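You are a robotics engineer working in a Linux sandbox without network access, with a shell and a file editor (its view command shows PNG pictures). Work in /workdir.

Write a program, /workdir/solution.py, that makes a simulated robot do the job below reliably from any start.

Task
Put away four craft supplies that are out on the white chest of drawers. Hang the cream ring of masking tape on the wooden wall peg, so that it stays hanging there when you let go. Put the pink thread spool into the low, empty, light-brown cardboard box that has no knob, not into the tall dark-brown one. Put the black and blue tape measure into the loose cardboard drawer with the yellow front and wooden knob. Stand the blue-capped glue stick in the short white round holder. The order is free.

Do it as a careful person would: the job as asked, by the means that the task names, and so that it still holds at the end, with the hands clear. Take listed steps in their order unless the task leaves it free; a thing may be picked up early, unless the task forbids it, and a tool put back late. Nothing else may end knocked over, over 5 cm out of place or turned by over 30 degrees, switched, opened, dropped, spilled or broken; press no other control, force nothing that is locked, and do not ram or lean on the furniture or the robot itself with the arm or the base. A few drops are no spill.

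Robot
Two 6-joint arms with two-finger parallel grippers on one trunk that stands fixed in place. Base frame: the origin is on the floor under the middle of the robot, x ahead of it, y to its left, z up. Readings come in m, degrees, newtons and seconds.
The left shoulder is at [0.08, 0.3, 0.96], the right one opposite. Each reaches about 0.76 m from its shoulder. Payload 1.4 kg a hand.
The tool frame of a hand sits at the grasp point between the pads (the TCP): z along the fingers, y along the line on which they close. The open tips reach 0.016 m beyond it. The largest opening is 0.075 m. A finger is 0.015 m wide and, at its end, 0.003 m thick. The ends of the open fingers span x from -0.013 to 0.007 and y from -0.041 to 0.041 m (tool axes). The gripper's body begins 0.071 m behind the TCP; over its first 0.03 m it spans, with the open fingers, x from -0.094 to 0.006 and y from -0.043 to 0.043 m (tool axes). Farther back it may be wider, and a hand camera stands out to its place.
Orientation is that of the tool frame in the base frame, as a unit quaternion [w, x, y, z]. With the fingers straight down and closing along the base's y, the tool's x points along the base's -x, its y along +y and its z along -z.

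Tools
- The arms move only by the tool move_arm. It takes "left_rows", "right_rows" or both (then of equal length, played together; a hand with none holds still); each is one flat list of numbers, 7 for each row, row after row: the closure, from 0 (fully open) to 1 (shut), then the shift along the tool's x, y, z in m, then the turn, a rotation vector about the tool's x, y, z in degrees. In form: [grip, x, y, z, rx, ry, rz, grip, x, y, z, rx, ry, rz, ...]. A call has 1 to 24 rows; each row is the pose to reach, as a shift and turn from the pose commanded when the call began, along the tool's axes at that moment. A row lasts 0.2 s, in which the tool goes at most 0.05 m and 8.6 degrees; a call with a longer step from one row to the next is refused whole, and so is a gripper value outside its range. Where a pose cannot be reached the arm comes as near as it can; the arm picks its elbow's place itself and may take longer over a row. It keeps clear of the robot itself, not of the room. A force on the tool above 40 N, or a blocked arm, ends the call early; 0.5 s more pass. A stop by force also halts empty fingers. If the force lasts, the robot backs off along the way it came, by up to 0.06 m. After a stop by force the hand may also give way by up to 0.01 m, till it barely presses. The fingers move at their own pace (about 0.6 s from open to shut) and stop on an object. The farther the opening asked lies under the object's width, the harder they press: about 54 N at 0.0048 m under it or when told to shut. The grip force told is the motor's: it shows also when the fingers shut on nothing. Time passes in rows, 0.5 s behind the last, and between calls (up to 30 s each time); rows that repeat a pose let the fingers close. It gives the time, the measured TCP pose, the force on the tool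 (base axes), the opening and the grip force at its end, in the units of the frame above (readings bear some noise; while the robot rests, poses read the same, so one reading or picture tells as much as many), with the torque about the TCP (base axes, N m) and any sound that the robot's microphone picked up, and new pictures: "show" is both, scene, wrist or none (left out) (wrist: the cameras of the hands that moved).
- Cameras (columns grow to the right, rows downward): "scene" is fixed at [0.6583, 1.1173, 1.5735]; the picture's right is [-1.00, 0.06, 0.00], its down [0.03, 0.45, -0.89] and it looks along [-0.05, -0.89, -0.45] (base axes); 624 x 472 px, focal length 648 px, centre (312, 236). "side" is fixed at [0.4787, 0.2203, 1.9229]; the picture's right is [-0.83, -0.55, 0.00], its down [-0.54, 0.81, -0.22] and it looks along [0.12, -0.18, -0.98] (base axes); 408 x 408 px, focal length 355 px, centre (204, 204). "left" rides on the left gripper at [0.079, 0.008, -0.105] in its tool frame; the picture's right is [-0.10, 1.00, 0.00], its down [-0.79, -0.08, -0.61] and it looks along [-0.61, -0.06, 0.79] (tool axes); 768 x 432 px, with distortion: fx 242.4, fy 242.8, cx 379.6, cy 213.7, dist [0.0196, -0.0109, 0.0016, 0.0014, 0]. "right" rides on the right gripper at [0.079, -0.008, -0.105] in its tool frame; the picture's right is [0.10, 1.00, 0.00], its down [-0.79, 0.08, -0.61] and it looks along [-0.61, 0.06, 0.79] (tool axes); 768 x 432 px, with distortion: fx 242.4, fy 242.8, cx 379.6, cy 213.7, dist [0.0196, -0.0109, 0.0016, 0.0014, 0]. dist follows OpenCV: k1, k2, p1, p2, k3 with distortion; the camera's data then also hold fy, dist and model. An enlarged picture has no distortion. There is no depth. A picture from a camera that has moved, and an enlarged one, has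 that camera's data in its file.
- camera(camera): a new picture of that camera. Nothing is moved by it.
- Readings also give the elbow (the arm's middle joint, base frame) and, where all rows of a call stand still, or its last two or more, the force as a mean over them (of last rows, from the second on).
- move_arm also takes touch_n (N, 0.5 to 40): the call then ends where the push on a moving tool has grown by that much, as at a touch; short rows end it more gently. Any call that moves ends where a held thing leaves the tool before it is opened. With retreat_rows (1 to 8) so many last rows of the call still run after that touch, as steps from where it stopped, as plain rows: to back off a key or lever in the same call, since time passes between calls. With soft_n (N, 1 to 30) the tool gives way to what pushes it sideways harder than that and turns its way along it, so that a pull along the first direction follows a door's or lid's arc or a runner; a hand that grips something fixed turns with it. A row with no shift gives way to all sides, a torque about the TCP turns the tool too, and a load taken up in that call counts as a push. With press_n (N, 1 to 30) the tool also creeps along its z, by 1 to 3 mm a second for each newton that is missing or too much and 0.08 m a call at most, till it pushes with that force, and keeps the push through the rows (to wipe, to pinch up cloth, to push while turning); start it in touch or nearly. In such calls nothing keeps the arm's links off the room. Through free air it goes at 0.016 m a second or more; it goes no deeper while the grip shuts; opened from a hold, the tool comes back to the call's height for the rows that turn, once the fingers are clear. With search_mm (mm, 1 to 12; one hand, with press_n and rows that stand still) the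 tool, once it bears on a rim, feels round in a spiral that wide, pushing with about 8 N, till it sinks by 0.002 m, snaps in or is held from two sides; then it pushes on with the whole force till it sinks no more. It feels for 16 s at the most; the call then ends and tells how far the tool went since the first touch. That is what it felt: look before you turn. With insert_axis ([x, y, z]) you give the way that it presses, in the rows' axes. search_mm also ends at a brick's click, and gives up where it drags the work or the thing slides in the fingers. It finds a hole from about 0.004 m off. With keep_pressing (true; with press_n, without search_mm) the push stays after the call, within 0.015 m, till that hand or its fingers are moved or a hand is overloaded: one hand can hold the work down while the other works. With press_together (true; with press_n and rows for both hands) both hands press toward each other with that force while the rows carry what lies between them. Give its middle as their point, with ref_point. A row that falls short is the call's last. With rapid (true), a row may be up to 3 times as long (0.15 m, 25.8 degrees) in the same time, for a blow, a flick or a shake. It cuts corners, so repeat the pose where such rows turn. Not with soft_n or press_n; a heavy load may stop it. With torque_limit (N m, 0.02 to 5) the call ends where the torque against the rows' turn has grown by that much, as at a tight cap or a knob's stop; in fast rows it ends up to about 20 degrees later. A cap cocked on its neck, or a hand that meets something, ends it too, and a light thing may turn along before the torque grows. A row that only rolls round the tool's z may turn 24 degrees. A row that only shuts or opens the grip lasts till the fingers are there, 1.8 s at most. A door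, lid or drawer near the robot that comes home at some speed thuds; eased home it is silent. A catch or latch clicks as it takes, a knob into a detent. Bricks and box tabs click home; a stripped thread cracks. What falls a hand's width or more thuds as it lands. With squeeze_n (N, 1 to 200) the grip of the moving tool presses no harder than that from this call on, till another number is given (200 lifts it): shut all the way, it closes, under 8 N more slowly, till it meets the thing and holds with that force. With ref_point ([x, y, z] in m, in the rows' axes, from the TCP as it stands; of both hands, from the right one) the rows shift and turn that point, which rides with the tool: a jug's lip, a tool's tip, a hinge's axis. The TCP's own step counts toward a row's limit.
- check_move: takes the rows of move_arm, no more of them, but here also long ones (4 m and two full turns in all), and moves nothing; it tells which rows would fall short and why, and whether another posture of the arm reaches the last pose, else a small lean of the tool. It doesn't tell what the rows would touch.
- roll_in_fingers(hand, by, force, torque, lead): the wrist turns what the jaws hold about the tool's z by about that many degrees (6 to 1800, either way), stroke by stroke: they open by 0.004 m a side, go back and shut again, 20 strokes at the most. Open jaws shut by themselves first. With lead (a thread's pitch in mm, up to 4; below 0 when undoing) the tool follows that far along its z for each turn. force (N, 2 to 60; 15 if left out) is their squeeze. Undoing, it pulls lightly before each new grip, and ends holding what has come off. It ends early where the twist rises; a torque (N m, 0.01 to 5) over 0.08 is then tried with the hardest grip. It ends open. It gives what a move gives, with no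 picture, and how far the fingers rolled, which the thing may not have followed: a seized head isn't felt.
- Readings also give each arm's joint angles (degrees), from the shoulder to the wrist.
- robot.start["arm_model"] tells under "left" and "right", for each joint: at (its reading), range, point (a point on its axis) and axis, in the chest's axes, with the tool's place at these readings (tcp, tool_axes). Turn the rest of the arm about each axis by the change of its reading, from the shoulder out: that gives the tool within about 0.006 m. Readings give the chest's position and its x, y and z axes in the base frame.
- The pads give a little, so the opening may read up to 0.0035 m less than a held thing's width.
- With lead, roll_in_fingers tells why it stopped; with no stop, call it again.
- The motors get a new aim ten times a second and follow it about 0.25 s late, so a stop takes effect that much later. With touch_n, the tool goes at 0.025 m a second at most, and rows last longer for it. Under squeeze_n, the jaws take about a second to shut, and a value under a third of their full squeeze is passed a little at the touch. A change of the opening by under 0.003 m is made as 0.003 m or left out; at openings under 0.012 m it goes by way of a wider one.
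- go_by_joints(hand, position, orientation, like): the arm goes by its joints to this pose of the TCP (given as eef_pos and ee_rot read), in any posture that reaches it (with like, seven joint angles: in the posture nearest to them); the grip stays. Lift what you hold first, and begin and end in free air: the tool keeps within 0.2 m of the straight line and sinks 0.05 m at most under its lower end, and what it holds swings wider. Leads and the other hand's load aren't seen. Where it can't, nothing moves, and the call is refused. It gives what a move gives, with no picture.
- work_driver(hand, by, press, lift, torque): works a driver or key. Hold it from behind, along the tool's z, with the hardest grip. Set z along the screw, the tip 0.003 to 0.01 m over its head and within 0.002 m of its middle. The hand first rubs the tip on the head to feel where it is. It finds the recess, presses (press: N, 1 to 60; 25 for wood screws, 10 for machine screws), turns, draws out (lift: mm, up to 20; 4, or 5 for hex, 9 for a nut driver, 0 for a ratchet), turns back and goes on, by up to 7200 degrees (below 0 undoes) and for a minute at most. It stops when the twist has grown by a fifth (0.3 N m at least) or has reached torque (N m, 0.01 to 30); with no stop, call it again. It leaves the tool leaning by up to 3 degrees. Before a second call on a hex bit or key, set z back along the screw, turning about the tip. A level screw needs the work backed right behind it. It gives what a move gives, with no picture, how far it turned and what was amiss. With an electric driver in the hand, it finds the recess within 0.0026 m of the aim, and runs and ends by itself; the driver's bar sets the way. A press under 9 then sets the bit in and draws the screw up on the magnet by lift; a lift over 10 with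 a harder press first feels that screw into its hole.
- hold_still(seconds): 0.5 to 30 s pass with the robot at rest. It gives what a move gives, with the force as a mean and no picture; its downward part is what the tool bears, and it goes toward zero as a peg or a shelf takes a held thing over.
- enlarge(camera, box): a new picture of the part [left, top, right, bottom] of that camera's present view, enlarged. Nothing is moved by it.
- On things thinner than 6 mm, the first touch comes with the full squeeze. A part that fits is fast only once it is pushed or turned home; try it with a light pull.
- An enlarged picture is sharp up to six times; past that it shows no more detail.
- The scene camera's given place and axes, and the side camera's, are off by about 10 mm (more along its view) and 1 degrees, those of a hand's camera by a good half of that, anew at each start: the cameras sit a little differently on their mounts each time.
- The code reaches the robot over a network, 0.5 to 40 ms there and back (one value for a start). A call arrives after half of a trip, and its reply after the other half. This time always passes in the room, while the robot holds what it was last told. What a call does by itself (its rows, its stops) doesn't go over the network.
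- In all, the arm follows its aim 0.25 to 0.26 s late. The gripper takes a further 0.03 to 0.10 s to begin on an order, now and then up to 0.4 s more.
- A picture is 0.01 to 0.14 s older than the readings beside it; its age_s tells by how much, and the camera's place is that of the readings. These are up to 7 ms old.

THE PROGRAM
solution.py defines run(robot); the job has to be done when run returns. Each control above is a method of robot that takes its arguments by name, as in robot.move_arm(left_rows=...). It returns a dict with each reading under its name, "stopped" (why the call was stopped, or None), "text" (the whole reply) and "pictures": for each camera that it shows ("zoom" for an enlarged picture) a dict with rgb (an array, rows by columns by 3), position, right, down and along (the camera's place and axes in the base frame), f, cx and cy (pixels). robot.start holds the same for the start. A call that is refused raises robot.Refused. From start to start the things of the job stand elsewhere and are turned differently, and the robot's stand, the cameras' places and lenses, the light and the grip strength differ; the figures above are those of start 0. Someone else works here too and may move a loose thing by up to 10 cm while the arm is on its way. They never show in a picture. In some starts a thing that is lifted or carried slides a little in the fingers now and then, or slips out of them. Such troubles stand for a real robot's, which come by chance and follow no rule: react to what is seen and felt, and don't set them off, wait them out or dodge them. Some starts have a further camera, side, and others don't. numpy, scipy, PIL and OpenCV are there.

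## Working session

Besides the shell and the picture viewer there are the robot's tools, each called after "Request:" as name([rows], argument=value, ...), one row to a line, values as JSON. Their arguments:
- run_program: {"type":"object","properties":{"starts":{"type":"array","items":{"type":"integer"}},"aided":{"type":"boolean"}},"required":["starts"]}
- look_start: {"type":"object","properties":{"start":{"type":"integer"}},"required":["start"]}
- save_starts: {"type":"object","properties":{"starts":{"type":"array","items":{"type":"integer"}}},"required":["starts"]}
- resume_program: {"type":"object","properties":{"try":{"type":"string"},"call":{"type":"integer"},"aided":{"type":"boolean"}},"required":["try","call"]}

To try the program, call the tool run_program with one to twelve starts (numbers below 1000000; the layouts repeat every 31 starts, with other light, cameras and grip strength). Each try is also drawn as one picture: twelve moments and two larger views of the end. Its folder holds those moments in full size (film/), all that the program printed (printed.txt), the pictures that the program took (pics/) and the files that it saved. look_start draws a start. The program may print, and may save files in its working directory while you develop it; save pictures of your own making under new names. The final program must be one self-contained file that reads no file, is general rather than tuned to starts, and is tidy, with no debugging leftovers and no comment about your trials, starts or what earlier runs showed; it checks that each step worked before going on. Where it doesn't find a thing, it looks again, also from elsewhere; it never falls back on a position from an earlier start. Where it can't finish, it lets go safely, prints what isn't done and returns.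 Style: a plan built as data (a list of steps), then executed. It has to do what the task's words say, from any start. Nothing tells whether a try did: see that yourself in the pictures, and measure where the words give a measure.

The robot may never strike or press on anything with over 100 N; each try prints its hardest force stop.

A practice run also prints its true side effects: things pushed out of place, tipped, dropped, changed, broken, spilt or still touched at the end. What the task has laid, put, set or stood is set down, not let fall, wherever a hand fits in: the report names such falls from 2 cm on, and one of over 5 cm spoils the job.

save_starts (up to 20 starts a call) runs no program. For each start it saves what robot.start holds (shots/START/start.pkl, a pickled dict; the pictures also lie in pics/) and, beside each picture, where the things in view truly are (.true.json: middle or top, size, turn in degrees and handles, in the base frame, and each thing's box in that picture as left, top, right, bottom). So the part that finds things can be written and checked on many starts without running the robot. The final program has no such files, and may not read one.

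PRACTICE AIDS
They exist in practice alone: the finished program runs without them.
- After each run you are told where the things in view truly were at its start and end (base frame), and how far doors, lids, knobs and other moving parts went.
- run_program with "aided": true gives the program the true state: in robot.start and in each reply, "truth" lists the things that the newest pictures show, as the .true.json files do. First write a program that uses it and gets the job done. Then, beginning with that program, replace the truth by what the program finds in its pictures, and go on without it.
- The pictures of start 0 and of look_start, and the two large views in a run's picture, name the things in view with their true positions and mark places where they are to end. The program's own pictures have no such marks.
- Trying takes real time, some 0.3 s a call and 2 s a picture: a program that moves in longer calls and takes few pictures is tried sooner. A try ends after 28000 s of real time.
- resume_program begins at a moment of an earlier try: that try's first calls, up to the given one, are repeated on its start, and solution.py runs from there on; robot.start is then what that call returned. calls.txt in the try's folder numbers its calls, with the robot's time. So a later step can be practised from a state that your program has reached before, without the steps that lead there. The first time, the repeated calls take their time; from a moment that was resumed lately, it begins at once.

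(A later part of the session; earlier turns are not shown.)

Request:
run_program(starts=[217,218,220,225,238,239,248,201,202,203,204,205], aided=true)

```text
start 217: the program ran to its end; ended at 310 s after 150 calls; force stops 0; side effects: none; picture: runs/013_start217/film.png
truly, at the start (base frame, m): masking tape middle [0.63, 0.16, 0.852], turned -90.0 degrees; wall peg top [0.842, 0.305, 1.121], turned -90.0 degrees; thread spool middle [0.57, -0.02, 0.86], turned -90.0 degrees; brown cardboard box middle [0.67, -0.12, 0.865], turned -90.0 degrees; tape measure middle [0.49, 0.179, 0.873], turned 0.0 degrees; unfitted cardboard drawer middle [0.492, 0.07, 0.867], turned -90.0 degrees; glue stick middle [0.47, -0.07, 0.888], turned -90.0 degrees; short cardboard holder top [0.53, -0.16, 0.843], turned -90.0 degrees; index card middle [0.5, -0.28, 0.84], turned -88.0 degrees; sticky label middle [0.5, -0.41, 0.841], turned -90.0 degrees; label backing card middle [0.5, -0.41, 0.84], turned -90.0 degrees; short cardboard holder middle [0.53, -0.16, 0.887], turned -90.0 degrees; pencil middle [0.27, 0.418, 0.764], turned -4.0 degrees; rubber stamp middle [0.63, -0.27, 0.879], turned -90.0 degrees; cardboard offcut middle [0.499, -0.518, 0.846], turned -88.0 degrees; pencilled card middle [0.3, 0.505, 0.761], turned -4.0 degrees
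truly, at the end (base frame, m): masking tape middle [0.842, 0.305, 1.082], turned -87.0 degrees; wall peg top [0.842, 0.305, 1.121], turned -90.0 degrees; thread spool middle [0.679, -0.131, 0.864], turned -82.0 degrees; brown cardboard box middle [0.667, -0.123, 0.865], turned -91.0 degrees; tape measure middle [0.504, 0.066, 0.877], turned -4.0 degrees; unfitted cardboard drawer middle [0.492, 0.07, 0.867], turned -90.0 degrees; glue stick middle [0.533, -0.155, 0.892], turned -90.0 degrees; short cardboard holder top [0.53, -0.16, 0.843], turned -90.0 degrees; index card middle [0.5, -0.28, 0.84], turned -88.0 degrees; pencil middle [0.27, 0.418, 0.764], turned -4.0 degrees; sticky label middle [0.5, -0.41, 0.841], turned -90.0 degrees; label backing card middle [0.5, -0.41, 0.84], turned -90.0 degrees; press screw handle middle [0.56, 0.489, 0.998], turned to 0.0 degrees (shut 0.0, open 2520.0); short cardboard holder middle [0.53, -0.16, 0.887], turned -90.0 degrees; pencilled card middle [0.3, 0.505, 0.761], turned -4.0 degrees; cardboard offcut middle [0.499, -0.518, 0.846], turned -88.0 degrees
truly, parts that move: press screw handle turns from 0 (shut) to 2520 (open) degrees: 0 at the start, 0 to 0 on the way, 0 at the end; red cardboard drawer slides from 0 (shut) to 82 (open) mm: 0 at the start, 0 to 0 on the way, 0 at the end; press platen slides from 0 (shut) to 56 (open) mm: 0 at the start, 0 to 0 on the way, 0 at the end; top left craft chest drawer slides from 0 (shut) to 373 (open) mm: 0 at the start, 0 to 0 on the way, 0 at the end
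Setback: the peg is not where it was.
Done: put the tape measure into the drawer.
Done: stand the glue stick in the holder.
Done: put the thread spool into the box.
Done: hang the masking tape on the peg.

start 218: the program ran to its end; ended at 669 s after 292 calls; force stops 0; side effects: pencil holder was pushed out of place; picture: runs/013_start218/film.png
truly, at the start (base frame, m): masking tape middle [0.53, 0.21, 0.852], turned -90.0 degrees; wall peg top [0.742, 0.355, 1.121], turned -90.0 degrees; thread spool middle [0.582, -0.058, 0.86], turned 112.0 degrees; brown cardboard box middle [0.621, -0.155, 0.865], turned -104.0 degrees; tape measure middle [0.407, 0.227, 0.873], turned -145.0 degrees; unfitted cardboard drawer middle [0.38, 0.108, 0.867], turned 101.0 degrees; glue stick middle [0.446, 0.026, 0.888], turned 78.0 degrees; short cardboard holder top [0.43, -0.11, 0.843], turned -90.0 degrees; sticky label middle [0.4, -0.36, 0.841], turned -90.0 degrees; label backing card middle [0.4, -0.36, 0.84], turned -90.0 degrees; index card middle [0.4, -0.23, 0.84], turned -88.0 degrees; rubber stamp middle [0.53, -0.22, 0.879], turned -90.0 degrees; cardboard offcut middle [0.399, -0.468, 0.846], turned -88.0 degrees; ink pad middle [0.58, -0.34, 0.848], turned -90.0 degrees; cardboard offcut middle [0.441, -0.47, 0.846], turned -93.0 degrees; short cardboard holder middle [0.43, -0.11, 0.887], turned -90.0 degrees
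truly, at the end (base frame, m): masking tape middle [0.746, 0.354, 1.082], turned -84.0 degrees; wall peg top [0.742, 0.355, 1.121], turned -90.0 degrees; thread spool middle [0.604, -0.052, 0.86], turned 97.0 degrees; brown cardboard box middle [0.621, -0.155, 0.865], turned -104.0 degrees; tape measure middle [0.374, 0.107, 0.877], turned -168.0 degrees; unfitted cardboard drawer middle [0.38, 0.108, 0.867], turned 101.0 degrees; glue stick middle [0.55, -0.049, 0.892], turned 70.0 degrees; short cardboard holder top [0.554, -0.043, 0.843], turned -87.0 degrees; sticky label middle [0.4, -0.36, 0.841], turned -90.0 degrees; label backing card middle [0.4, -0.36, 0.84], turned -90.0 degrees; index card middle [0.4, -0.23, 0.84], turned -88.0 degrees; cardboard offcut middle [0.399, -0.468, 0.846], turned -88.0 degrees; press screw handle middle [0.46, 0.539, 0.998], turned to 0.0 degrees (shut 0.0, open 2520.0); cardboard offcut middle [0.441, -0.47, 0.846], turned -93.0 degrees; cardboard offcut middle [0.398, -0.51, 0.846], turned -94.0 degrees; rubber stamp middle [0.53, -0.22, 0.879], turned -90.0 degrees
truly, parts that move: press screw handle turns from 0 (shut) to 2520 (open) degrees: 0 at the start, 0 to 0 on the way, 0 at the end; press platen slides from 0 (shut) to 56 (open) mm: 0 at the start, 0 to 0 on the way, 0 at the end; top left craft chest drawer slides from 0 (shut) to 373 (open) mm: 0 at the start, 0 to 0 on the way, 0 at the end
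Setback: the holder does not show.
Setback: the holder does not show.
Setback: the holder is not where it was.
Setback: the spool is not where it was.
Setback: there is no way to take the spool.
Cannot find the spool.
Setback: there is no way to take the spool.
Cannot find the spool.
Done: put the tape measure into the drawer.
Done: stand the glue stick in the holder.
Not done: put the thread spool into the box.
Done: hang the masking tape on the peg.

start 220: the program ran to its end; ended at 331 s after 163 calls; force stops 0; side effects: none; picture: runs/013_start220/film.png
truly, at the start (base frame, m): masking tape middle [0.58, 0.11, 0.852], turned -90.0 degrees; wall peg top [0.792, 0.255, 1.121], turned -90.0 degrees; thread spool middle [0.663, -0.061, 0.86], turned -121.0 degrees; brown cardboard box middle [0.571, -0.054, 0.865], turned 94.0 degrees; tape measure middle [0.453, 0.127, 0.873], turned -59.0 degrees; unfitted cardboard drawer middle [0.431, 0.02, 0.867], turned -99.0 degrees; glue stick middle [0.399, -0.212, 0.888], turned -74.0 degrees; short cardboard holder top [0.48, -0.21, 0.843], turned -90.0 degrees; index card middle [0.45, -0.33, 0.84], turned -88.0 degrees; short cardboard holder middle [0.48, -0.21, 0.887], turned -90.0 degrees; press platen middle [0.51, 0.46, 0.848], slid to 0.0 (shut 0.0, open 0.056); press screw handle middle [0.51, 0.439, 0.998], turned to 0.0 degrees (shut 0.0, open 2520.0); sticky label middle [0.45, -0.46, 0.841], turned -90.0 degrees; label backing card middle [0.45, -0.46, 0.84], turned -90.0 degrees; pencil middle [0.22, 0.368, 0.764], turned -4.0 degrees; pencilled card middle [0.25, 0.455, 0.761], turned -4.0 degrees
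truly, at the end (base frame, m): masking tape middle [0.795, 0.255, 1.082], turned -86.0 degrees; wall peg top [0.792, 0.255, 1.121], turned -90.0 degrees; thread spool middle [0.586, -0.052, 0.864], turned -143.0 degrees; brown cardboard box middle [0.568, -0.055, 0.865], turned 94.0 degrees; tape measure middle [0.441, 0.014, 0.877], turned -14.0 degrees; unfitted cardboard drawer middle [0.431, 0.02, 0.867], turned -99.0 degrees; glue stick middle [0.484, -0.21, 0.892], turned -42.0 degrees; short cardboard holder top [0.48, -0.21, 0.843], turned -90.0 degrees; press screw handle middle [0.51, 0.439, 0.998], turned to 0.0 degrees (shut 0.0, open 2520.0); index card middle [0.45, -0.33, 0.84], turned -88.0 degrees; short cardboard holder middle [0.48, -0.21, 0.887], turned -90.0 degrees; pencil middle [0.22, 0.368, 0.764], turned -4.0 degrees; sticky label middle [0.45, -0.46, 0.841], turned -90.0 degrees; label backing card middle [0.45, -0.46, 0.84], turned -90.0 degrees; pencilled card middle [0.25, 0.455, 0.761], turned -4.0 degrees; press platen middle [0.51, 0.46, 0.848], slid to 0.0 (shut 0.0, open 0.056)
truly, parts that move: press platen slides from 0 (shut) to 56 (open) mm: 0 at the start, 0 to 0 on the way, 0 at the end; press screw handle turns from 0 (shut) to 2520 (open) degrees: 0 at the start, 0 to 0 on the way, 0 at the end; red cardboard drawer slides from 0 (shut) to 82 (open) mm: 0 at the start, 0 to 0 on the way, 0 at the end; brown cardboard drawer slides from 0 (shut) to 82 (open) mm: 0 at the start, 0 to 0 on the way, 0 at the end; top left craft chest drawer slides from 0 (shut) to 373 (open) mm: 0 at the start, 0 to 0 on the way, 0 at the end; second left craft chest drawer slides from 0 (shut) to 373 (open) mm: 0 at the start, 0 to 0 on the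 way, 0 at the end
Setback: the peg is not where it was.
Done: put the tape measure into the drawer.
Done: stand the glue stick in the holder.
Done: put the thread spool into the box.
Done: hang the masking tape on the peg.

start 225: the program ran to its end; ended at 469 s after 205 calls; force stops 0; side effects: masking tape on the floor; picture: runs/013_start225/film.png
truly, at the start (base frame, m): masking tape middle [0.53, 0.16, 0.852], turned -90.0 degrees; wall peg top [0.742, 0.305, 1.121], turned -90.0 degrees; thread spool middle [0.47, -0.02, 0.86], turned -90.0 degrees; brown cardboard box middle [0.57, -0.12, 0.865], turned -90.0 degrees; tape measure middle [0.39, 0.179, 0.873], turned 0.0 degrees; unfitted cardboard drawer middle [0.392, 0.07, 0.867], turned -90.0 degrees; glue stick middle [0.37, -0.07, 0.888], turned -90.0 degrees; short cardboard holder top [0.43, -0.16, 0.843], turned -90.0 degrees; index card middle [0.4, -0.28, 0.84], turned -88.0 degrees; sticky label middle [0.4, -0.41, 0.841], turned -90.0 degrees; label backing card middle [0.4, -0.41, 0.84], turned -90.0 degrees; rubber stamp middle [0.53, -0.27, 0.879], turned -90.0 degrees; short cardboard holder middle [0.43, -0.16, 0.887], turned -90.0 degrees; ink pad middle [0.58, -0.39, 0.848], turned -90.0 degrees; press platen middle [0.46, 0.51, 0.848], slid to 0.0 (shut 0.0, open 0.056); press screw handle middle [0.46, 0.489, 0.998], turned to 0.0 degrees (shut 0.0, open 2520.0)
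truly, at the end (base frame, m): masking tape middle [0.612, 0.445, 0.012], turned 120.0 degrees; wall peg top [0.742, 0.305, 1.121], turned -90.0 degrees; thread spool middle [0.577, -0.126, 0.864], turned -148.0 degrees; brown cardboard box middle [0.571, -0.121, 0.865], turned -91.0 degrees; tape measure middle [0.401, 0.071, 0.877], turned 0.0 degrees; unfitted cardboard drawer middle [0.392, 0.07, 0.867], turned -90.0 degrees; glue stick middle [0.433, -0.156, 0.892], turned -92.0 degrees; short cardboard holder top [0.43, -0.16, 0.843], turned -90.0 degrees; index card middle [0.4, -0.28, 0.84], turned -88.0 degrees; press screw handle middle [0.46, 0.489, 0.998], turned to 0.0 degrees (shut 0.0, open 2520.0); short cardboard holder middle [0.43, -0.16, 0.887], turned -90.0 degrees; sticky label middle [0.4, -0.41, 0.841], turned -90.0 degrees; label backing card middle [0.4, -0.41, 0.84], turned -90.0 degrees; rubber stamp middle [0.53, -0.27, 0.879], turned -90.0 degrees; cardboard offcut middle [0.399, -0.518, 0.846], turned -88.0 degrees; cardboard offcut middle [0.441, -0.52, 0.846], turned -93.0 degrees
truly, parts that move: press platen slides from 0 (shut) to 56 (open) mm: 0 at the start, 0 to 0 on the way, 0 at the end; press screw handle turns from 0 (shut) to 2520 (open) degrees: 0 at the start, 0 to 0 on the way, 0 at the end; top right craft chest drawer slides from 0 (shut) to 373 (open) mm: 0 at the start, 0 to 0 on the way, 0 at the end; top left craft chest drawer slides from 0 (shut) to 373 (open) mm: 0 at the start, 0 to 0 on the way, 0 at the end; second left craft chest drawer slides from 0 (shut) to 373 (open) mm: 0 at the start, 0 to 0 on the way, 0 at the end
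Setback: the ring has left the fingers.
Setback: the ring has left the fingers.
Cannot find the ring.
Cannot find the ring.
Done: put the tape measure into the drawer.
Done: stand the glue stick in the holder.
Done: put the thread spool into the box.
Not done: hang the masking tape on the peg.

start 238: the program ran to its end; ended at 304 s after 149 calls; force stops 0; side effects: none; picture: runs/013_start238/film.png
truly, at the start (base frame, m): masking tape middle [0.53, 0.16, 0.852], turned -90.0 degrees; wall peg top [0.742, 0.305, 1.121], turned -90.0 degrees; thread spool middle [0.47, -0.02, 0.86], turned -90.0 degrees; brown cardboard box middle [0.57, -0.12, 0.865], turned -90.0 degrees; tape measure middle [0.39, 0.179, 0.873], turned 0.0 degrees; unfitted cardboard drawer middle [0.392, 0.07, 0.867], turned -90.0 degrees; glue stick middle [0.37, -0.07, 0.888], turned -90.0 degrees; short cardboard holder top [0.43, -0.16, 0.843], turned -90.0 degrees; index card middle [0.4, -0.28, 0.84], turned -88.0 degrees; sticky label middle [0.4, -0.41, 0.841], turned -90.0 degrees; label backing card middle [0.4, -0.41, 0.84], turned -90.0 degrees; rubber stamp middle [0.53, -0.27, 0.879], turned -90.0 degrees; short cardboard holder middle [0.43, -0.16, 0.887], turned -90.0 degrees; ink pad middle [0.58, -0.39, 0.848], turned -90.0 degrees; press platen middle [0.46, 0.51, 0.848], slid to 0.0 (shut 0.0, open 0.056); press screw handle middle [0.46, 0.489, 0.998], turned to 0.0 degrees (shut 0.0, open 2520.0)
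truly, at the end (base frame, m): masking tape middle [0.748, 0.305, 1.082], turned -84.0 degrees; wall peg top [0.742, 0.305, 1.121], turned -90.0 degrees; thread spool middle [0.571, -0.117, 0.864], turned -118.0 degrees; brown cardboard box middle [0.57, -0.12, 0.865], turned -90.0 degrees; tape measure middle [0.405, 0.07, 0.877], turned -2.0 degrees; unfitted cardboard drawer middle [0.392, 0.07, 0.867], turned -90.0 degrees; glue stick middle [0.431, -0.156, 0.892], turned -99.0 degrees; short cardboard holder top [0.43, -0.16, 0.843], turned -90.0 degrees; index card middle [0.4, -0.28, 0.84], turned -88.0 degrees; press screw handle middle [0.46, 0.489, 0.998], turned to 0.0 degrees (shut 0.0, open 2520.0); short cardboard holder middle [0.43, -0.16, 0.887], turned -90.0 degrees; sticky label middle [0.4, -0.41, 0.841], turned -90.0 degrees; label backing card middle [0.4, -0.41, 0.84], turned -90.0 degrees; rubber stamp middle [0.53, -0.27, 0.879], turned -90.0 degrees; cardboard offcut middle [0.399, -0.518, 0.846], turned -88.0 degrees; press platen middle [0.46, 0.51, 0.848], slid to 0.0 (shut 0.0, open 0.056)
truly, parts that move: press platen slides from 0 (shut) to 56 (open) mm: 0 at the start, 0 to 0 on the way, 0 at the end; press screw handle turns from 0 (shut) to 2520 (open) degrees: 0 at the start, 0 to 0 on the way, 0 at the end; top right craft chest drawer slides from 0 (shut) to 373 (open) mm: 0 at the start, 0 to 0 on the way, 0 at the end; top left craft chest drawer slides from 0 (shut) to 373 (open) mm: 0 at the start, 0 to 0 on the way, 0 at the end; second left craft chest drawer slides from 0 (shut) to 373 (open) mm: 0 at the start, 0 to 0 on the way, 0 at the end
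Done: put the tape measure into the drawer.
Done: stand the glue stick in the holder.
Done: put the thread spool into the box.
Done: hang the masking tape on the peg.

start 239: the program ran to its end; ended at 397 s after 187 calls; force stops 0; side effects: none; picture: runs/013_start239/film.png
truly, at the start (base frame, m): masking tape middle [0.575, 0.083, 0.852], turned 14.0 degrees; wall peg top [0.792, 0.255, 1.121], turned -90.0 degrees; thread spool middle [0.555, -0.09, 0.86], turned -172.0 degrees; brown cardboard box middle [0.64, -0.215, 0.865], turned -100.0 degrees; tape measure middle [0.423, 0.104, 0.873], turned 2.0 degrees; unfitted cardboard drawer middle [0.446, 0.011, 0.867], turned -179.0 degrees; glue stick middle [0.5, -0.088, 0.888], turned 61.0 degrees; short cardboard holder top [0.48, -0.21, 0.843], turned -90.0 degrees; index card middle [0.45, -0.33, 0.84], turned -88.0 degrees; short cardboard holder middle [0.48, -0.21, 0.887], turned -90.0 degrees; press platen middle [0.51, 0.46, 0.848], slid to 0.0 (shut 0.0, open 0.056); press screw handle middle [0.51, 0.439, 0.998], turned to 0.0 degrees (shut 0.0, open 2520.0); sticky label middle [0.45, -0.46, 0.841], turned -90.0 degrees; label backing card middle [0.45, -0.46, 0.84], turned -90.0 degrees; pencil middle [0.22, 0.368, 0.764], turned -4.0 degrees; pencilled card middle [0.25, 0.455, 0.761], turned -4.0 degrees
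truly, at the end (base frame, m): masking tape middle [0.793, 0.256, 1.083], turned 92.0 degrees; wall peg top [0.792, 0.255, 1.121], turned -90.0 degrees; thread spool middle [0.65, -0.215, 0.864], turned -156.0 degrees; brown cardboard box middle [0.64, -0.214, 0.865], turned -99.0 degrees; tape measure middle [0.447, -0.001, 0.877], turned -83.0 degrees; unfitted cardboard drawer middle [0.446, 0.011, 0.867], turned -179.0 degrees; glue stick middle [0.482, -0.207, 0.892], turned 54.0 degrees; short cardboard holder top [0.48, -0.21, 0.843], turned -90.0 degrees; press screw handle middle [0.51, 0.439, 0.998], turned to 0.0 degrees (shut 0.0, open 2520.0); index card middle [0.45, -0.33, 0.84], turned -88.0 degrees; short cardboard holder middle [0.48, -0.21, 0.887], turned -90.0 degrees; pencil middle [0.22, 0.368, 0.764], turned -4.0 degrees; sticky label middle [0.45, -0.46, 0.841], turned -90.0 degrees; label backing card middle [0.45, -0.46, 0.84], turned -90.0 degrees; pencilled card middle [0.25, 0.455, 0.761], turned -4.0 degrees; press platen middle [0.51, 0.46, 0.848], slid to 0.0 (shut 0.0, open 0.056)
truly, parts that move: press platen slides from 0 (shut) to 56 (open) mm: 0 at the start, 0 to 0 on the way, 0 at the end; press screw handle turns from 0 (shut) to 2520 (open) degrees: 0 at the start, 0 to 0 on the way, 0 at the end; red cardboard drawer slides from 0 (shut) to 82 (open) mm: 0 at the start, 0 to 0 on the way, 0 at the end; brown cardboard drawer slides from 0 (shut) to 82 (open) mm: 0 at the start, 0 to 0 on the way, 0 at the end; top left craft chest drawer slides from 0 (shut) to 373 (open) mm: 0 at the start, 0 to 0 on the way, 0 at the end
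Setback: the measure has left the fingers.
Setback: the ring has left the fingers.
Done: put the tape measure into the drawer.
Done: stand the glue stick in the holder.
Done: put the thread spool into the box.
Done: hang the masking tape on the peg.

start 248: the program ran to its end; ended at 305 s after 150 calls; force stops 0; side effects: none; picture: runs/013_start248/film.png
truly, at the start (base frame, m): masking tape middle [0.63, 0.16, 0.852], turned -90.0 degrees; wall peg top [0.842, 0.305, 1.121], turned -90.0 degrees; thread spool middle [0.57, -0.02, 0.86], turned -90.0 degrees; brown cardboard box middle [0.67, -0.12, 0.865], turned -90.0 degrees; tape measure middle [0.49, 0.179, 0.873], turned 0.0 degrees; unfitted cardboard drawer middle [0.492, 0.07, 0.867], turned -90.0 degrees; glue stick middle [0.47, -0.07, 0.888], turned -90.0 degrees; short cardboard holder top [0.53, -0.16, 0.843], turned -90.0 degrees; index card middle [0.5, -0.28, 0.84], turned -88.0 degrees; sticky label middle [0.5, -0.41, 0.841], turned -90.0 degrees; label backing card middle [0.5, -0.41, 0.84], turned -90.0 degrees; short cardboard holder middle [0.53, -0.16, 0.887], turned -90.0 degrees; pencil middle [0.27, 0.418, 0.764], turned -4.0 degrees; rubber stamp middle [0.63, -0.27, 0.879], turned -90.0 degrees; pencilled card middle [0.3, 0.505, 0.761], turned -4.0 degrees; press platen middle [0.56, 0.51, 0.848], slid to 0.0 (shut 0.0, open 0.056)
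truly, at the end (base frame, m): masking tape middle [0.833, 0.305, 1.084], turned -89.0 degrees; wall peg top [0.842, 0.305, 1.121], turned -90.0 degrees; thread spool middle [0.66, -0.118, 0.864], turned -107.0 degrees; brown cardboard box middle [0.67, -0.12, 0.865], turned -90.0 degrees; tape measure middle [0.507, 0.07, 0.877], turned 0.0 degrees; unfitted cardboard drawer middle [0.492, 0.07, 0.867], turned -90.0 degrees; glue stick middle [0.534, -0.154, 0.892], turned -104.0 degrees; short cardboard holder top [0.531, -0.16, 0.843], turned -91.0 degrees; index card middle [0.5, -0.28, 0.84], turned -88.0 degrees; pencil middle [0.27, 0.418, 0.764], turned -4.0 degrees; sticky label middle [0.5, -0.41, 0.841], turned -90.0 degrees; label backing card middle [0.5, -0.41, 0.84], turned -90.0 degrees; press screw handle middle [0.56, 0.489, 0.998], turned to 0.0 degrees (shut 0.0, open 2520.0); short cardboard holder middle [0.531, -0.16, 0.887], turned -91.0 degrees; pencilled card middle [0.3, 0.505, 0.761], turned -4.0 degrees; eraser middle [0.195, 0.515, 0.766], turned -80.0 degrees
truly, parts that move: press platen slides from 0 (shut) to 56 (open) mm: 0 at the start, 0 to 0 on the way, 0 at the end; press screw handle turns from 0 (shut) to 2520 (open) degrees: 0 at the start, 0 to 0 on the way, 0 at the end; top right craft chest drawer slides from 0 (shut) to 373 (open) mm: 0 at the start, 0 to 0 on the way, 0 at the end; red cardboard drawer slides from 0 (shut) to 82 (open) mm: 0 at the start, 0 to 0 on the way, 0 at the end; top left craft chest drawer slides from 0 (shut) to 373 (open) mm: 0 at the start, 0 to 0 on the way, 0 at the end
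Setback: the measure is not where it was.
Done: put the tape measure into the drawer.
Done: stand the glue stick in the holder.
Done: put the thread spool into the box.
Done: hang the masking tape on the peg.

start 201: the program ran to its end; ended at 305 s after 143 calls; force stops 0; side effects: none; picture: runs/013_start201/film.png
truly, at the start (base frame, m): masking tape middle [0.58, 0.11, 0.852], turned -90.0 degrees; wall peg top [0.792, 0.255, 1.121], turned -90.0 degrees; thread spool middle [0.52, -0.07, 0.86], turned -90.0 degrees; brown cardboard box middle [0.62, -0.17, 0.865], turned -90.0 degrees; tape measure middle [0.44, 0.129, 0.873], turned 0.0 degrees; unfitted cardboard drawer middle [0.442, 0.02, 0.867], turned -90.0 degrees; glue stick middle [0.42, -0.12, 0.888], turned -90.0 degrees; short cardboard holder top [0.48, -0.21, 0.843], turned -90.0 degrees; index card middle [0.45, -0.33, 0.84], turned -88.0 degrees; short cardboard holder middle [0.48, -0.21, 0.887], turned -90.0 degrees; press platen middle [0.51, 0.46, 0.848], slid to 0.0 (shut 0.0, open 0.056); press screw handle middle [0.51, 0.439, 0.998], turned to 0.0 degrees (shut 0.0, open 2520.0); sticky label middle [0.45, -0.46, 0.841], turned -90.0 degrees; label backing card middle [0.45, -0.46, 0.84], turned -90.0 degrees; pencil middle [0.22, 0.368, 0.764], turned -4.0 degrees; pencilled card middle [0.25, 0.455, 0.761], turned -4.0 degrees
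truly, at the end (base frame, m): masking tape middle [0.795, 0.256, 1.081], turned -86.0 degrees; wall peg top [0.792, 0.255, 1.121], turned -90.0 degrees; thread spool middle [0.633, -0.176, 0.864], turned -132.0 degrees; brown cardboard box middle [0.62, -0.17, 0.865], turned -90.0 degrees; tape measure middle [0.455, 0.019, 0.877], turned 0.0 degrees; unfitted cardboard drawer middle [0.442, 0.02, 0.867], turned -90.0 degrees; glue stick middle [0.483, -0.209, 0.892], turned -93.0 degrees; short cardboard holder top [0.48, -0.21, 0.843], turned -90.0 degrees; press screw handle middle [0.51, 0.439, 0.998], turned to 0.0 degrees (shut 0.0, open 2520.0); index card middle [0.45, -0.33, 0.84], turned -88.0 degrees; short cardboard holder middle [0.48, -0.21, 0.887], turned -90.0 degrees; pencil middle [0.22, 0.368, 0.764], turned -4.0 degrees; sticky label middle [0.45, -0.46, 0.841], turned -90.0 degrees; label backing card middle [0.45, -0.46, 0.84], turned -90.0 degrees; pencilled card middle [0.25, 0.455, 0.761], turned -4.0 degrees; press platen middle [0.51, 0.46, 0.848], slid to 0.0 (shut 0.0, open 0.056)
truly, parts that move: press platen slides from 0 (shut) to 56 (open) mm: 0 at the start, 0 to 0 on the way, 0 at the end; press screw handle turns from 0 (shut) to 2520 (open) degrees: 0 at the start, 0 to 0 on the way, 0 at the end; red cardboard drawer slides from 0 (shut) to 82 (open) mm: 0 at the start, 0 to 0 on the way, 0 at the end; brown cardboard drawer slides from 0 (shut) to 82 (open) mm: 0 at the start, 0 to 0 on the way, 0 at the end; top left craft chest drawer slides from 0 (shut) to 373 (open) mm: 0 at the start, 0 to 0 on the way, 0 at the end; second left craft chest drawer slides from 0 (shut) to 373 (open) mm: 0 at the start, 0 to 0 on the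 way, 0 at the end
Done: put the tape measure into the drawer.
Done: stand the glue stick in the holder.
Done: put the thread spool into the box.
Done: hang the masking tape on the peg.

start 202: the program ran to its end; ended at 358 s after 171 calls; force stops 0; side effects: none; picture: runs/013_start202/film.png
truly, at the start (base frame, m): masking tape middle [0.58, 0.11, 0.852], turned -90.0 degrees; wall peg top [0.792, 0.255, 1.121], turned -90.0 degrees; thread spool middle [0.52, -0.07, 0.86], turned -90.0 degrees; brown cardboard box middle [0.62, -0.17, 0.865], turned -90.0 degrees; tape measure middle [0.44, 0.129, 0.873], turned 0.0 degrees; unfitted cardboard drawer middle [0.442, 0.02, 0.867], turned -90.0 degrees; glue stick middle [0.42, -0.12, 0.888], turned -90.0 degrees; short cardboard holder top [0.48, -0.21, 0.843], turned -90.0 degrees; index card middle [0.45, -0.33, 0.84], turned -88.0 degrees; press platen middle [0.51, 0.46, 0.848], slid to 0.0 (shut 0.0, open 0.056); short cardboard holder middle [0.48, -0.21, 0.887], turned -90.0 degrees; press screw handle middle [0.51, 0.439, 0.998], turned to 0.0 degrees (shut 0.0, open 2520.0); sticky label middle [0.45, -0.46, 0.841], turned -90.0 degrees; label backing card middle [0.45, -0.46, 0.84], turned -90.0 degrees; pencil middle [0.22, 0.368, 0.764], turned -4.0 degrees; pencilled card middle [0.25, 0.455, 0.761], turned -4.0 degrees
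truly, at the end (base frame, m): masking tape middle [0.796, 0.255, 1.081], turned -91.0 degrees; wall peg top [0.792, 0.255, 1.121], turned -90.0 degrees; thread spool middle [0.631, -0.177, 0.864], turned -129.0 degrees; brown cardboard box middle [0.62, -0.17, 0.865], turned -90.0 degrees; tape measure middle [0.459, 0.017, 0.877], turned 0.0 degrees; unfitted cardboard drawer middle [0.443, 0.019, 0.867], turned -90.0 degrees; glue stick middle [0.479, -0.203, 0.892], turned -118.0 degrees; short cardboard holder top [0.48, -0.21, 0.843], turned -90.0 degrees; press screw handle middle [0.51, 0.439, 0.998], turned to 0.0 degrees (shut 0.0, open 2520.0); index card middle [0.45, -0.33, 0.84], turned -88.0 degrees; short cardboard holder middle [0.48, -0.21, 0.887], turned -90.0 degrees; pencil middle [0.22, 0.368, 0.764], turned -4.0 degrees; sticky label middle [0.45, -0.46, 0.841], turned -90.0 degrees; label backing card middle [0.45, -0.46, 0.84], turned -90.0 degrees; pencilled card middle [0.25, 0.455, 0.761], turned -4.0 degrees; press platen middle [0.51, 0.46, 0.848], slid to 0.0 (shut 0.0, open 0.056)
truly, parts that move: press platen slides from 0 (shut) to 56 (open) mm: 0 at the start, 0 to 0 on the way, 0 at the end; press screw handle turns from 0 (shut) to 2520 (open) degrees: 0 at the start, 0 to 0 on the way, 0 at the end; red cardboard drawer slides from 0 (shut) to 82 (open) mm: 0 at the start, 0 to 0 on the way, 0 at the end; brown cardboard drawer slides from 0 (shut) to 82 (open) mm: 0 at the start, 0 to 0 on the way, 0 at the end; top left craft chest drawer slides from 0 (shut) to 373 (open) mm: 0 at the start, 0 to 0 on the way, 0 at the end; second left craft chest drawer slides from 0 (shut) to 373 (open) mm: 0 at the start, 0 to 0 on the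 way, 0 at the end
Setback: the peg is not where it was.
Setback: the ring is not where it was.
Setback: the ring is not where it was.
Done: put the tape measure into the drawer.
Done: stand the glue stick in the holder.
Done: put the thread spool into the box.
Done: hang the masking tape on the peg.

start 203: the program ran to its end; ended at 319 s after 154 calls; force stops 0; side effects: none; picture: runs/013_start203/film.png
truly, at the start (base frame, m): masking tape middle [0.58, 0.11, 0.852], turned -90.0 degrees; wall peg top [0.792, 0.255, 1.121], turned -90.0 degrees; thread spool middle [0.52, -0.07, 0.86], turned -90.0 degrees; brown cardboard box middle [0.62, -0.17, 0.865], turned -90.0 degrees; tape measure middle [0.44, 0.129, 0.873], turned 0.0 degrees; unfitted cardboard drawer middle [0.442, 0.02, 0.867], turned -90.0 degrees; glue stick middle [0.42, -0.12, 0.888], turned -90.0 degrees; short cardboard holder top [0.48, -0.21, 0.843], turned -90.0 degrees; index card middle [0.45, -0.33, 0.84], turned -88.0 degrees; short cardboard holder middle [0.48, -0.21, 0.887], turned -90.0 degrees; press platen middle [0.51, 0.46, 0.848], slid to 0.0 (shut 0.0, open 0.056); press screw handle middle [0.51, 0.439, 0.998], turned to 0.0 degrees (shut 0.0, open 2520.0); label backing card middle [0.45, -0.46, 0.84], turned -90.0 degrees; pencil middle [0.22, 0.368, 0.764], turned -4.0 degrees; pencilled card middle [0.25, 0.455, 0.761], turned -4.0 degrees; rubber stamp middle [0.58, -0.32, 0.879], turned -90.0 degrees
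truly, at the end (base frame, m): masking tape middle [0.792, 0.256, 1.083], turned -87.0 degrees; wall peg top [0.792, 0.255, 1.121], turned -90.0 degrees; thread spool middle [0.629, -0.17, 0.864], turned -117.0 degrees; brown cardboard box middle [0.62, -0.17, 0.865], turned -90.0 degrees; tape measure middle [0.453, 0.019, 0.877], turned -1.0 degrees; unfitted cardboard drawer middle [0.442, 0.02, 0.867], turned -90.0 degrees; glue stick middle [0.483, -0.207, 0.892], turned -88.0 degrees; short cardboard holder top [0.48, -0.21, 0.843], turned -90.0 degrees; press screw handle middle [0.51, 0.439, 0.998], turned to 0.0 degrees (shut 0.0, open 2520.0); index card middle [0.45, -0.33, 0.84], turned -88.0 degrees; short cardboard holder middle [0.48, -0.21, 0.887], turned -90.0 degrees; pencil middle [0.22, 0.368, 0.764], turned -4.0 degrees; sticky label middle [0.45, -0.46, 0.841], turned -90.0 degrees; label backing card middle [0.45, -0.46, 0.84], turned -90.0 degrees; pencilled card middle [0.25, 0.455, 0.761], turned -4.0 degrees; press platen middle [0.51, 0.46, 0.848], slid to 0.0 (shut 0.0, open 0.056)
truly, parts that move: press platen slides from 0 (shut) to 56 (open) mm: 0 at the start, 0 to 0 on the way, 0 at the end; press screw handle turns from 0 (shut) to 2520 (open) degrees: 0 at the start, 0 to 0 on the way, 0 at the end; red cardboard drawer slides from 0 (shut) to 82 (open) mm: 0 at the start, 0 to 0 on the way, 0 at the end; brown cardboard drawer slides from 0 (shut) to 82 (open) mm: 0 at the start, 0 to 0 on the way, 0 at the end; top left craft chest drawer slides from 0 (shut) to 373 (open) mm: 0 at the start, 0 to 0 on the way, 0 at the end; second left craft chest drawer slides from 0 (shut) to 373 (open) mm: 0 at the start, 0 to 0 on the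 way, 0 at the end
Setback: the peg is not where it was.
Done: put the tape measure into the drawer.
Done: stand the glue stick in the holder.
Done: put the thread spool into the box.
Done: hang the masking tape on the peg.

start 204: the program ran to its end; ended at 299 s after 142 calls; force stops 0; side effects: none; picture: runs/013_start204/film.png
truly, at the start (base frame, m): masking tape middle [0.58, 0.11, 0.852], turned -90.0 degrees; wall peg top [0.792, 0.255, 1.121], turned -90.0 degrees; thread spool middle [0.52, -0.07, 0.86], turned -90.0 degrees; brown cardboard box middle [0.62, -0.17, 0.865], turned -90.0 degrees; tape measure middle [0.44, 0.129, 0.873], turned 0.0 degrees; unfitted cardboard drawer middle [0.442, 0.02, 0.867], turned -90.0 degrees; glue stick middle [0.42, -0.12, 0.888], turned -90.0 degrees; short cardboard holder top [0.48, -0.21, 0.843], turned -90.0 degrees; index card middle [0.45, -0.33, 0.84], turned -88.0 degrees; short cardboard holder middle [0.48, -0.21, 0.887], turned -90.0 degrees; press platen middle [0.51, 0.46, 0.848], slid to 0.0 (shut 0.0, open 0.056); press screw handle middle [0.51, 0.439, 0.998], turned to 0.0 degrees (shut 0.0, open 2520.0); sticky label middle [0.45, -0.46, 0.841], turned -90.0 degrees; label backing card middle [0.45, -0.46, 0.84], turned -90.0 degrees; pencil middle [0.22, 0.368, 0.764], turned -4.0 degrees; pencilled card middle [0.25, 0.455, 0.761], turned -4.0 degrees
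truly, at the end (base frame, m): masking tape middle [0.793, 0.255, 1.083], turned -88.0 degrees; wall peg top [0.792, 0.255, 1.121], turned -90.0 degrees; thread spool middle [0.626, -0.171, 0.864], turned -80.0 degrees; brown cardboard box middle [0.62, -0.17, 0.865], turned -90.0 degrees; tape measure middle [0.454, 0.017, 0.877], turned -2.0 degrees; unfitted cardboard drawer middle [0.442, 0.02, 0.867], turned -90.0 degrees; glue stick middle [0.482, -0.209, 0.892], turned -92.0 degrees; short cardboard holder top [0.48, -0.21, 0.843], turned -90.0 degrees; press screw handle middle [0.51, 0.439, 0.998], turned to 0.0 degrees (shut 0.0, open 2520.0); index card middle [0.45, -0.33, 0.84], turned -88.0 degrees; short cardboard holder middle [0.48, -0.21, 0.887], turned -90.0 degrees; pencil middle [0.22, 0.368, 0.764], turned -4.0 degrees; sticky label middle [0.45, -0.46, 0.841], turned -90.0 degrees; label backing card middle [0.45, -0.46, 0.84], turned -90.0 degrees; pencilled card middle [0.25, 0.455, 0.761], turned -4.0 degrees; press platen middle [0.51, 0.46, 0.848], slid to 0.0 (shut 0.0, open 0.056)
truly, parts that move: press platen slides from 0 (shut) to 56 (open) mm: 0 at the start, 0 to 0 on the way, 0 at the end; press screw handle turns from 0 (shut) to 2520 (open) degrees: 0 at the start, 0 to 0 on the way, 0 at the end; red cardboard drawer slides from 0 (shut) to 82 (open) mm: 0 at the start, 0 to 0 on the way, 0 at the end; brown cardboard drawer slides from 0 (shut) to 82 (open) mm: 0 at the start, 0 to 0 on the way, 0 at the end; top left craft chest drawer slides from 0 (shut) to 373 (open) mm: 0 at the start, 0 to 0 on the way, 0 at the end; second left craft chest drawer slides from 0 (shut) to 373 (open) mm: 0 at the start, 0 to 0 on the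 way, 0 at the end
Setback: the peg is not where it was.
Done: put the tape measure into the drawer.
Done: stand the glue stick in the holder.
Done: put the thread spool into the box.
Done: hang the masking tape on the peg.

start 205: the program ran to its end; ended at 317 s after 156 calls; force stops 0; side effects: none; picture: runs/013_start205/film.png
truly, at the start (base frame, m): masking tape middle [0.58, 0.11, 0.852], turned -90.0 degrees; wall peg top [0.792, 0.255, 1.121], turned -90.0 degrees; thread spool middle [0.52, -0.07, 0.86], turned -90.0 degrees; brown cardboard box middle [0.62, -0.17, 0.865], turned -90.0 degrees; tape measure middle [0.44, 0.129, 0.873], turned 0.0 degrees; unfitted cardboard drawer middle [0.442, 0.02, 0.867], turned -90.0 degrees; glue stick middle [0.42, -0.12, 0.888], turned -90.0 degrees; short cardboard holder top [0.48, -0.21, 0.843], turned -90.0 degrees; index card middle [0.45, -0.33, 0.84], turned -88.0 degrees; short cardboard holder middle [0.48, -0.21, 0.887], turned -90.0 degrees; press platen middle [0.51, 0.46, 0.848], slid to 0.0 (shut 0.0, open 0.056); press screw handle middle [0.51, 0.439, 0.998], turned to 0.0 degrees (shut 0.0, open 2520.0); sticky label middle [0.45, -0.46, 0.841], turned -90.0 degrees; label backing card middle [0.45, -0.46, 0.84], turned -90.0 degrees; pencil middle [0.22, 0.368, 0.764], turned -4.0 degrees; pencilled card middle [0.25, 0.455, 0.761], turned -4.0 degrees
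truly, at the end (base frame, m): masking tape middle [0.798, 0.256, 1.081], turned -87.0 degrees; wall peg top [0.792, 0.255, 1.121], turned -90.0 degrees; thread spool middle [0.63, -0.172, 0.864], turned -113.0 degrees; brown cardboard box middle [0.621, -0.17, 0.865], turned -90.0 degrees; tape measure middle [0.455, 0.019, 0.877], turned -3.0 degrees; unfitted cardboard drawer middle [0.442, 0.02, 0.867], turned -90.0 degrees; glue stick middle [0.479, -0.208, 0.892], turned -100.0 degrees; short cardboard holder top [0.48, -0.21, 0.843], turned -90.0 degrees; press screw handle middle [0.51, 0.439, 0.998], turned to 0.0 degrees (shut 0.0, open 2520.0); index card middle [0.45, -0.33, 0.84], turned -88.0 degrees; short cardboard holder middle [0.48, -0.21, 0.887], turned -90.0 degrees; sticky label middle [0.45, -0.46, 0.841], turned -90.0 degrees; label backing card middle [0.45, -0.46, 0.84], turned -90.0 degrees; pencilled card middle [0.25, 0.455, 0.761], turned -4.0 degrees; rubber stamp middle [0.58, -0.32, 0.879], turned -90.0 degrees; press platen middle [0.51, 0.46, 0.848], slid to 0.0 (shut 0.0, open 0.056)
truly, parts that move: press platen slides from 0 (shut) to 56 (open) mm: 0 at the start, 0 to 0 on the way, 0 at the end; press screw handle turns from 0 (shut) to 2520 (open) degrees: 0 at the start, 0 to 0 on the way, 0 at the end; top left craft chest drawer slides from 0 (shut) to 373 (open) mm: 0 at the start, 0 to 0 on the way, 0 at the end; second left craft chest drawer slides from 0 (shut) to 373 (open) mm: 0 at the start, 0 to 0 on the way, 0 at the end
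Done: put the tape measure into the drawer.
Done: stand the glue stick in the holder.
Done: put the thread spool into the box.
Done: hang the masking tape on the peg.
```

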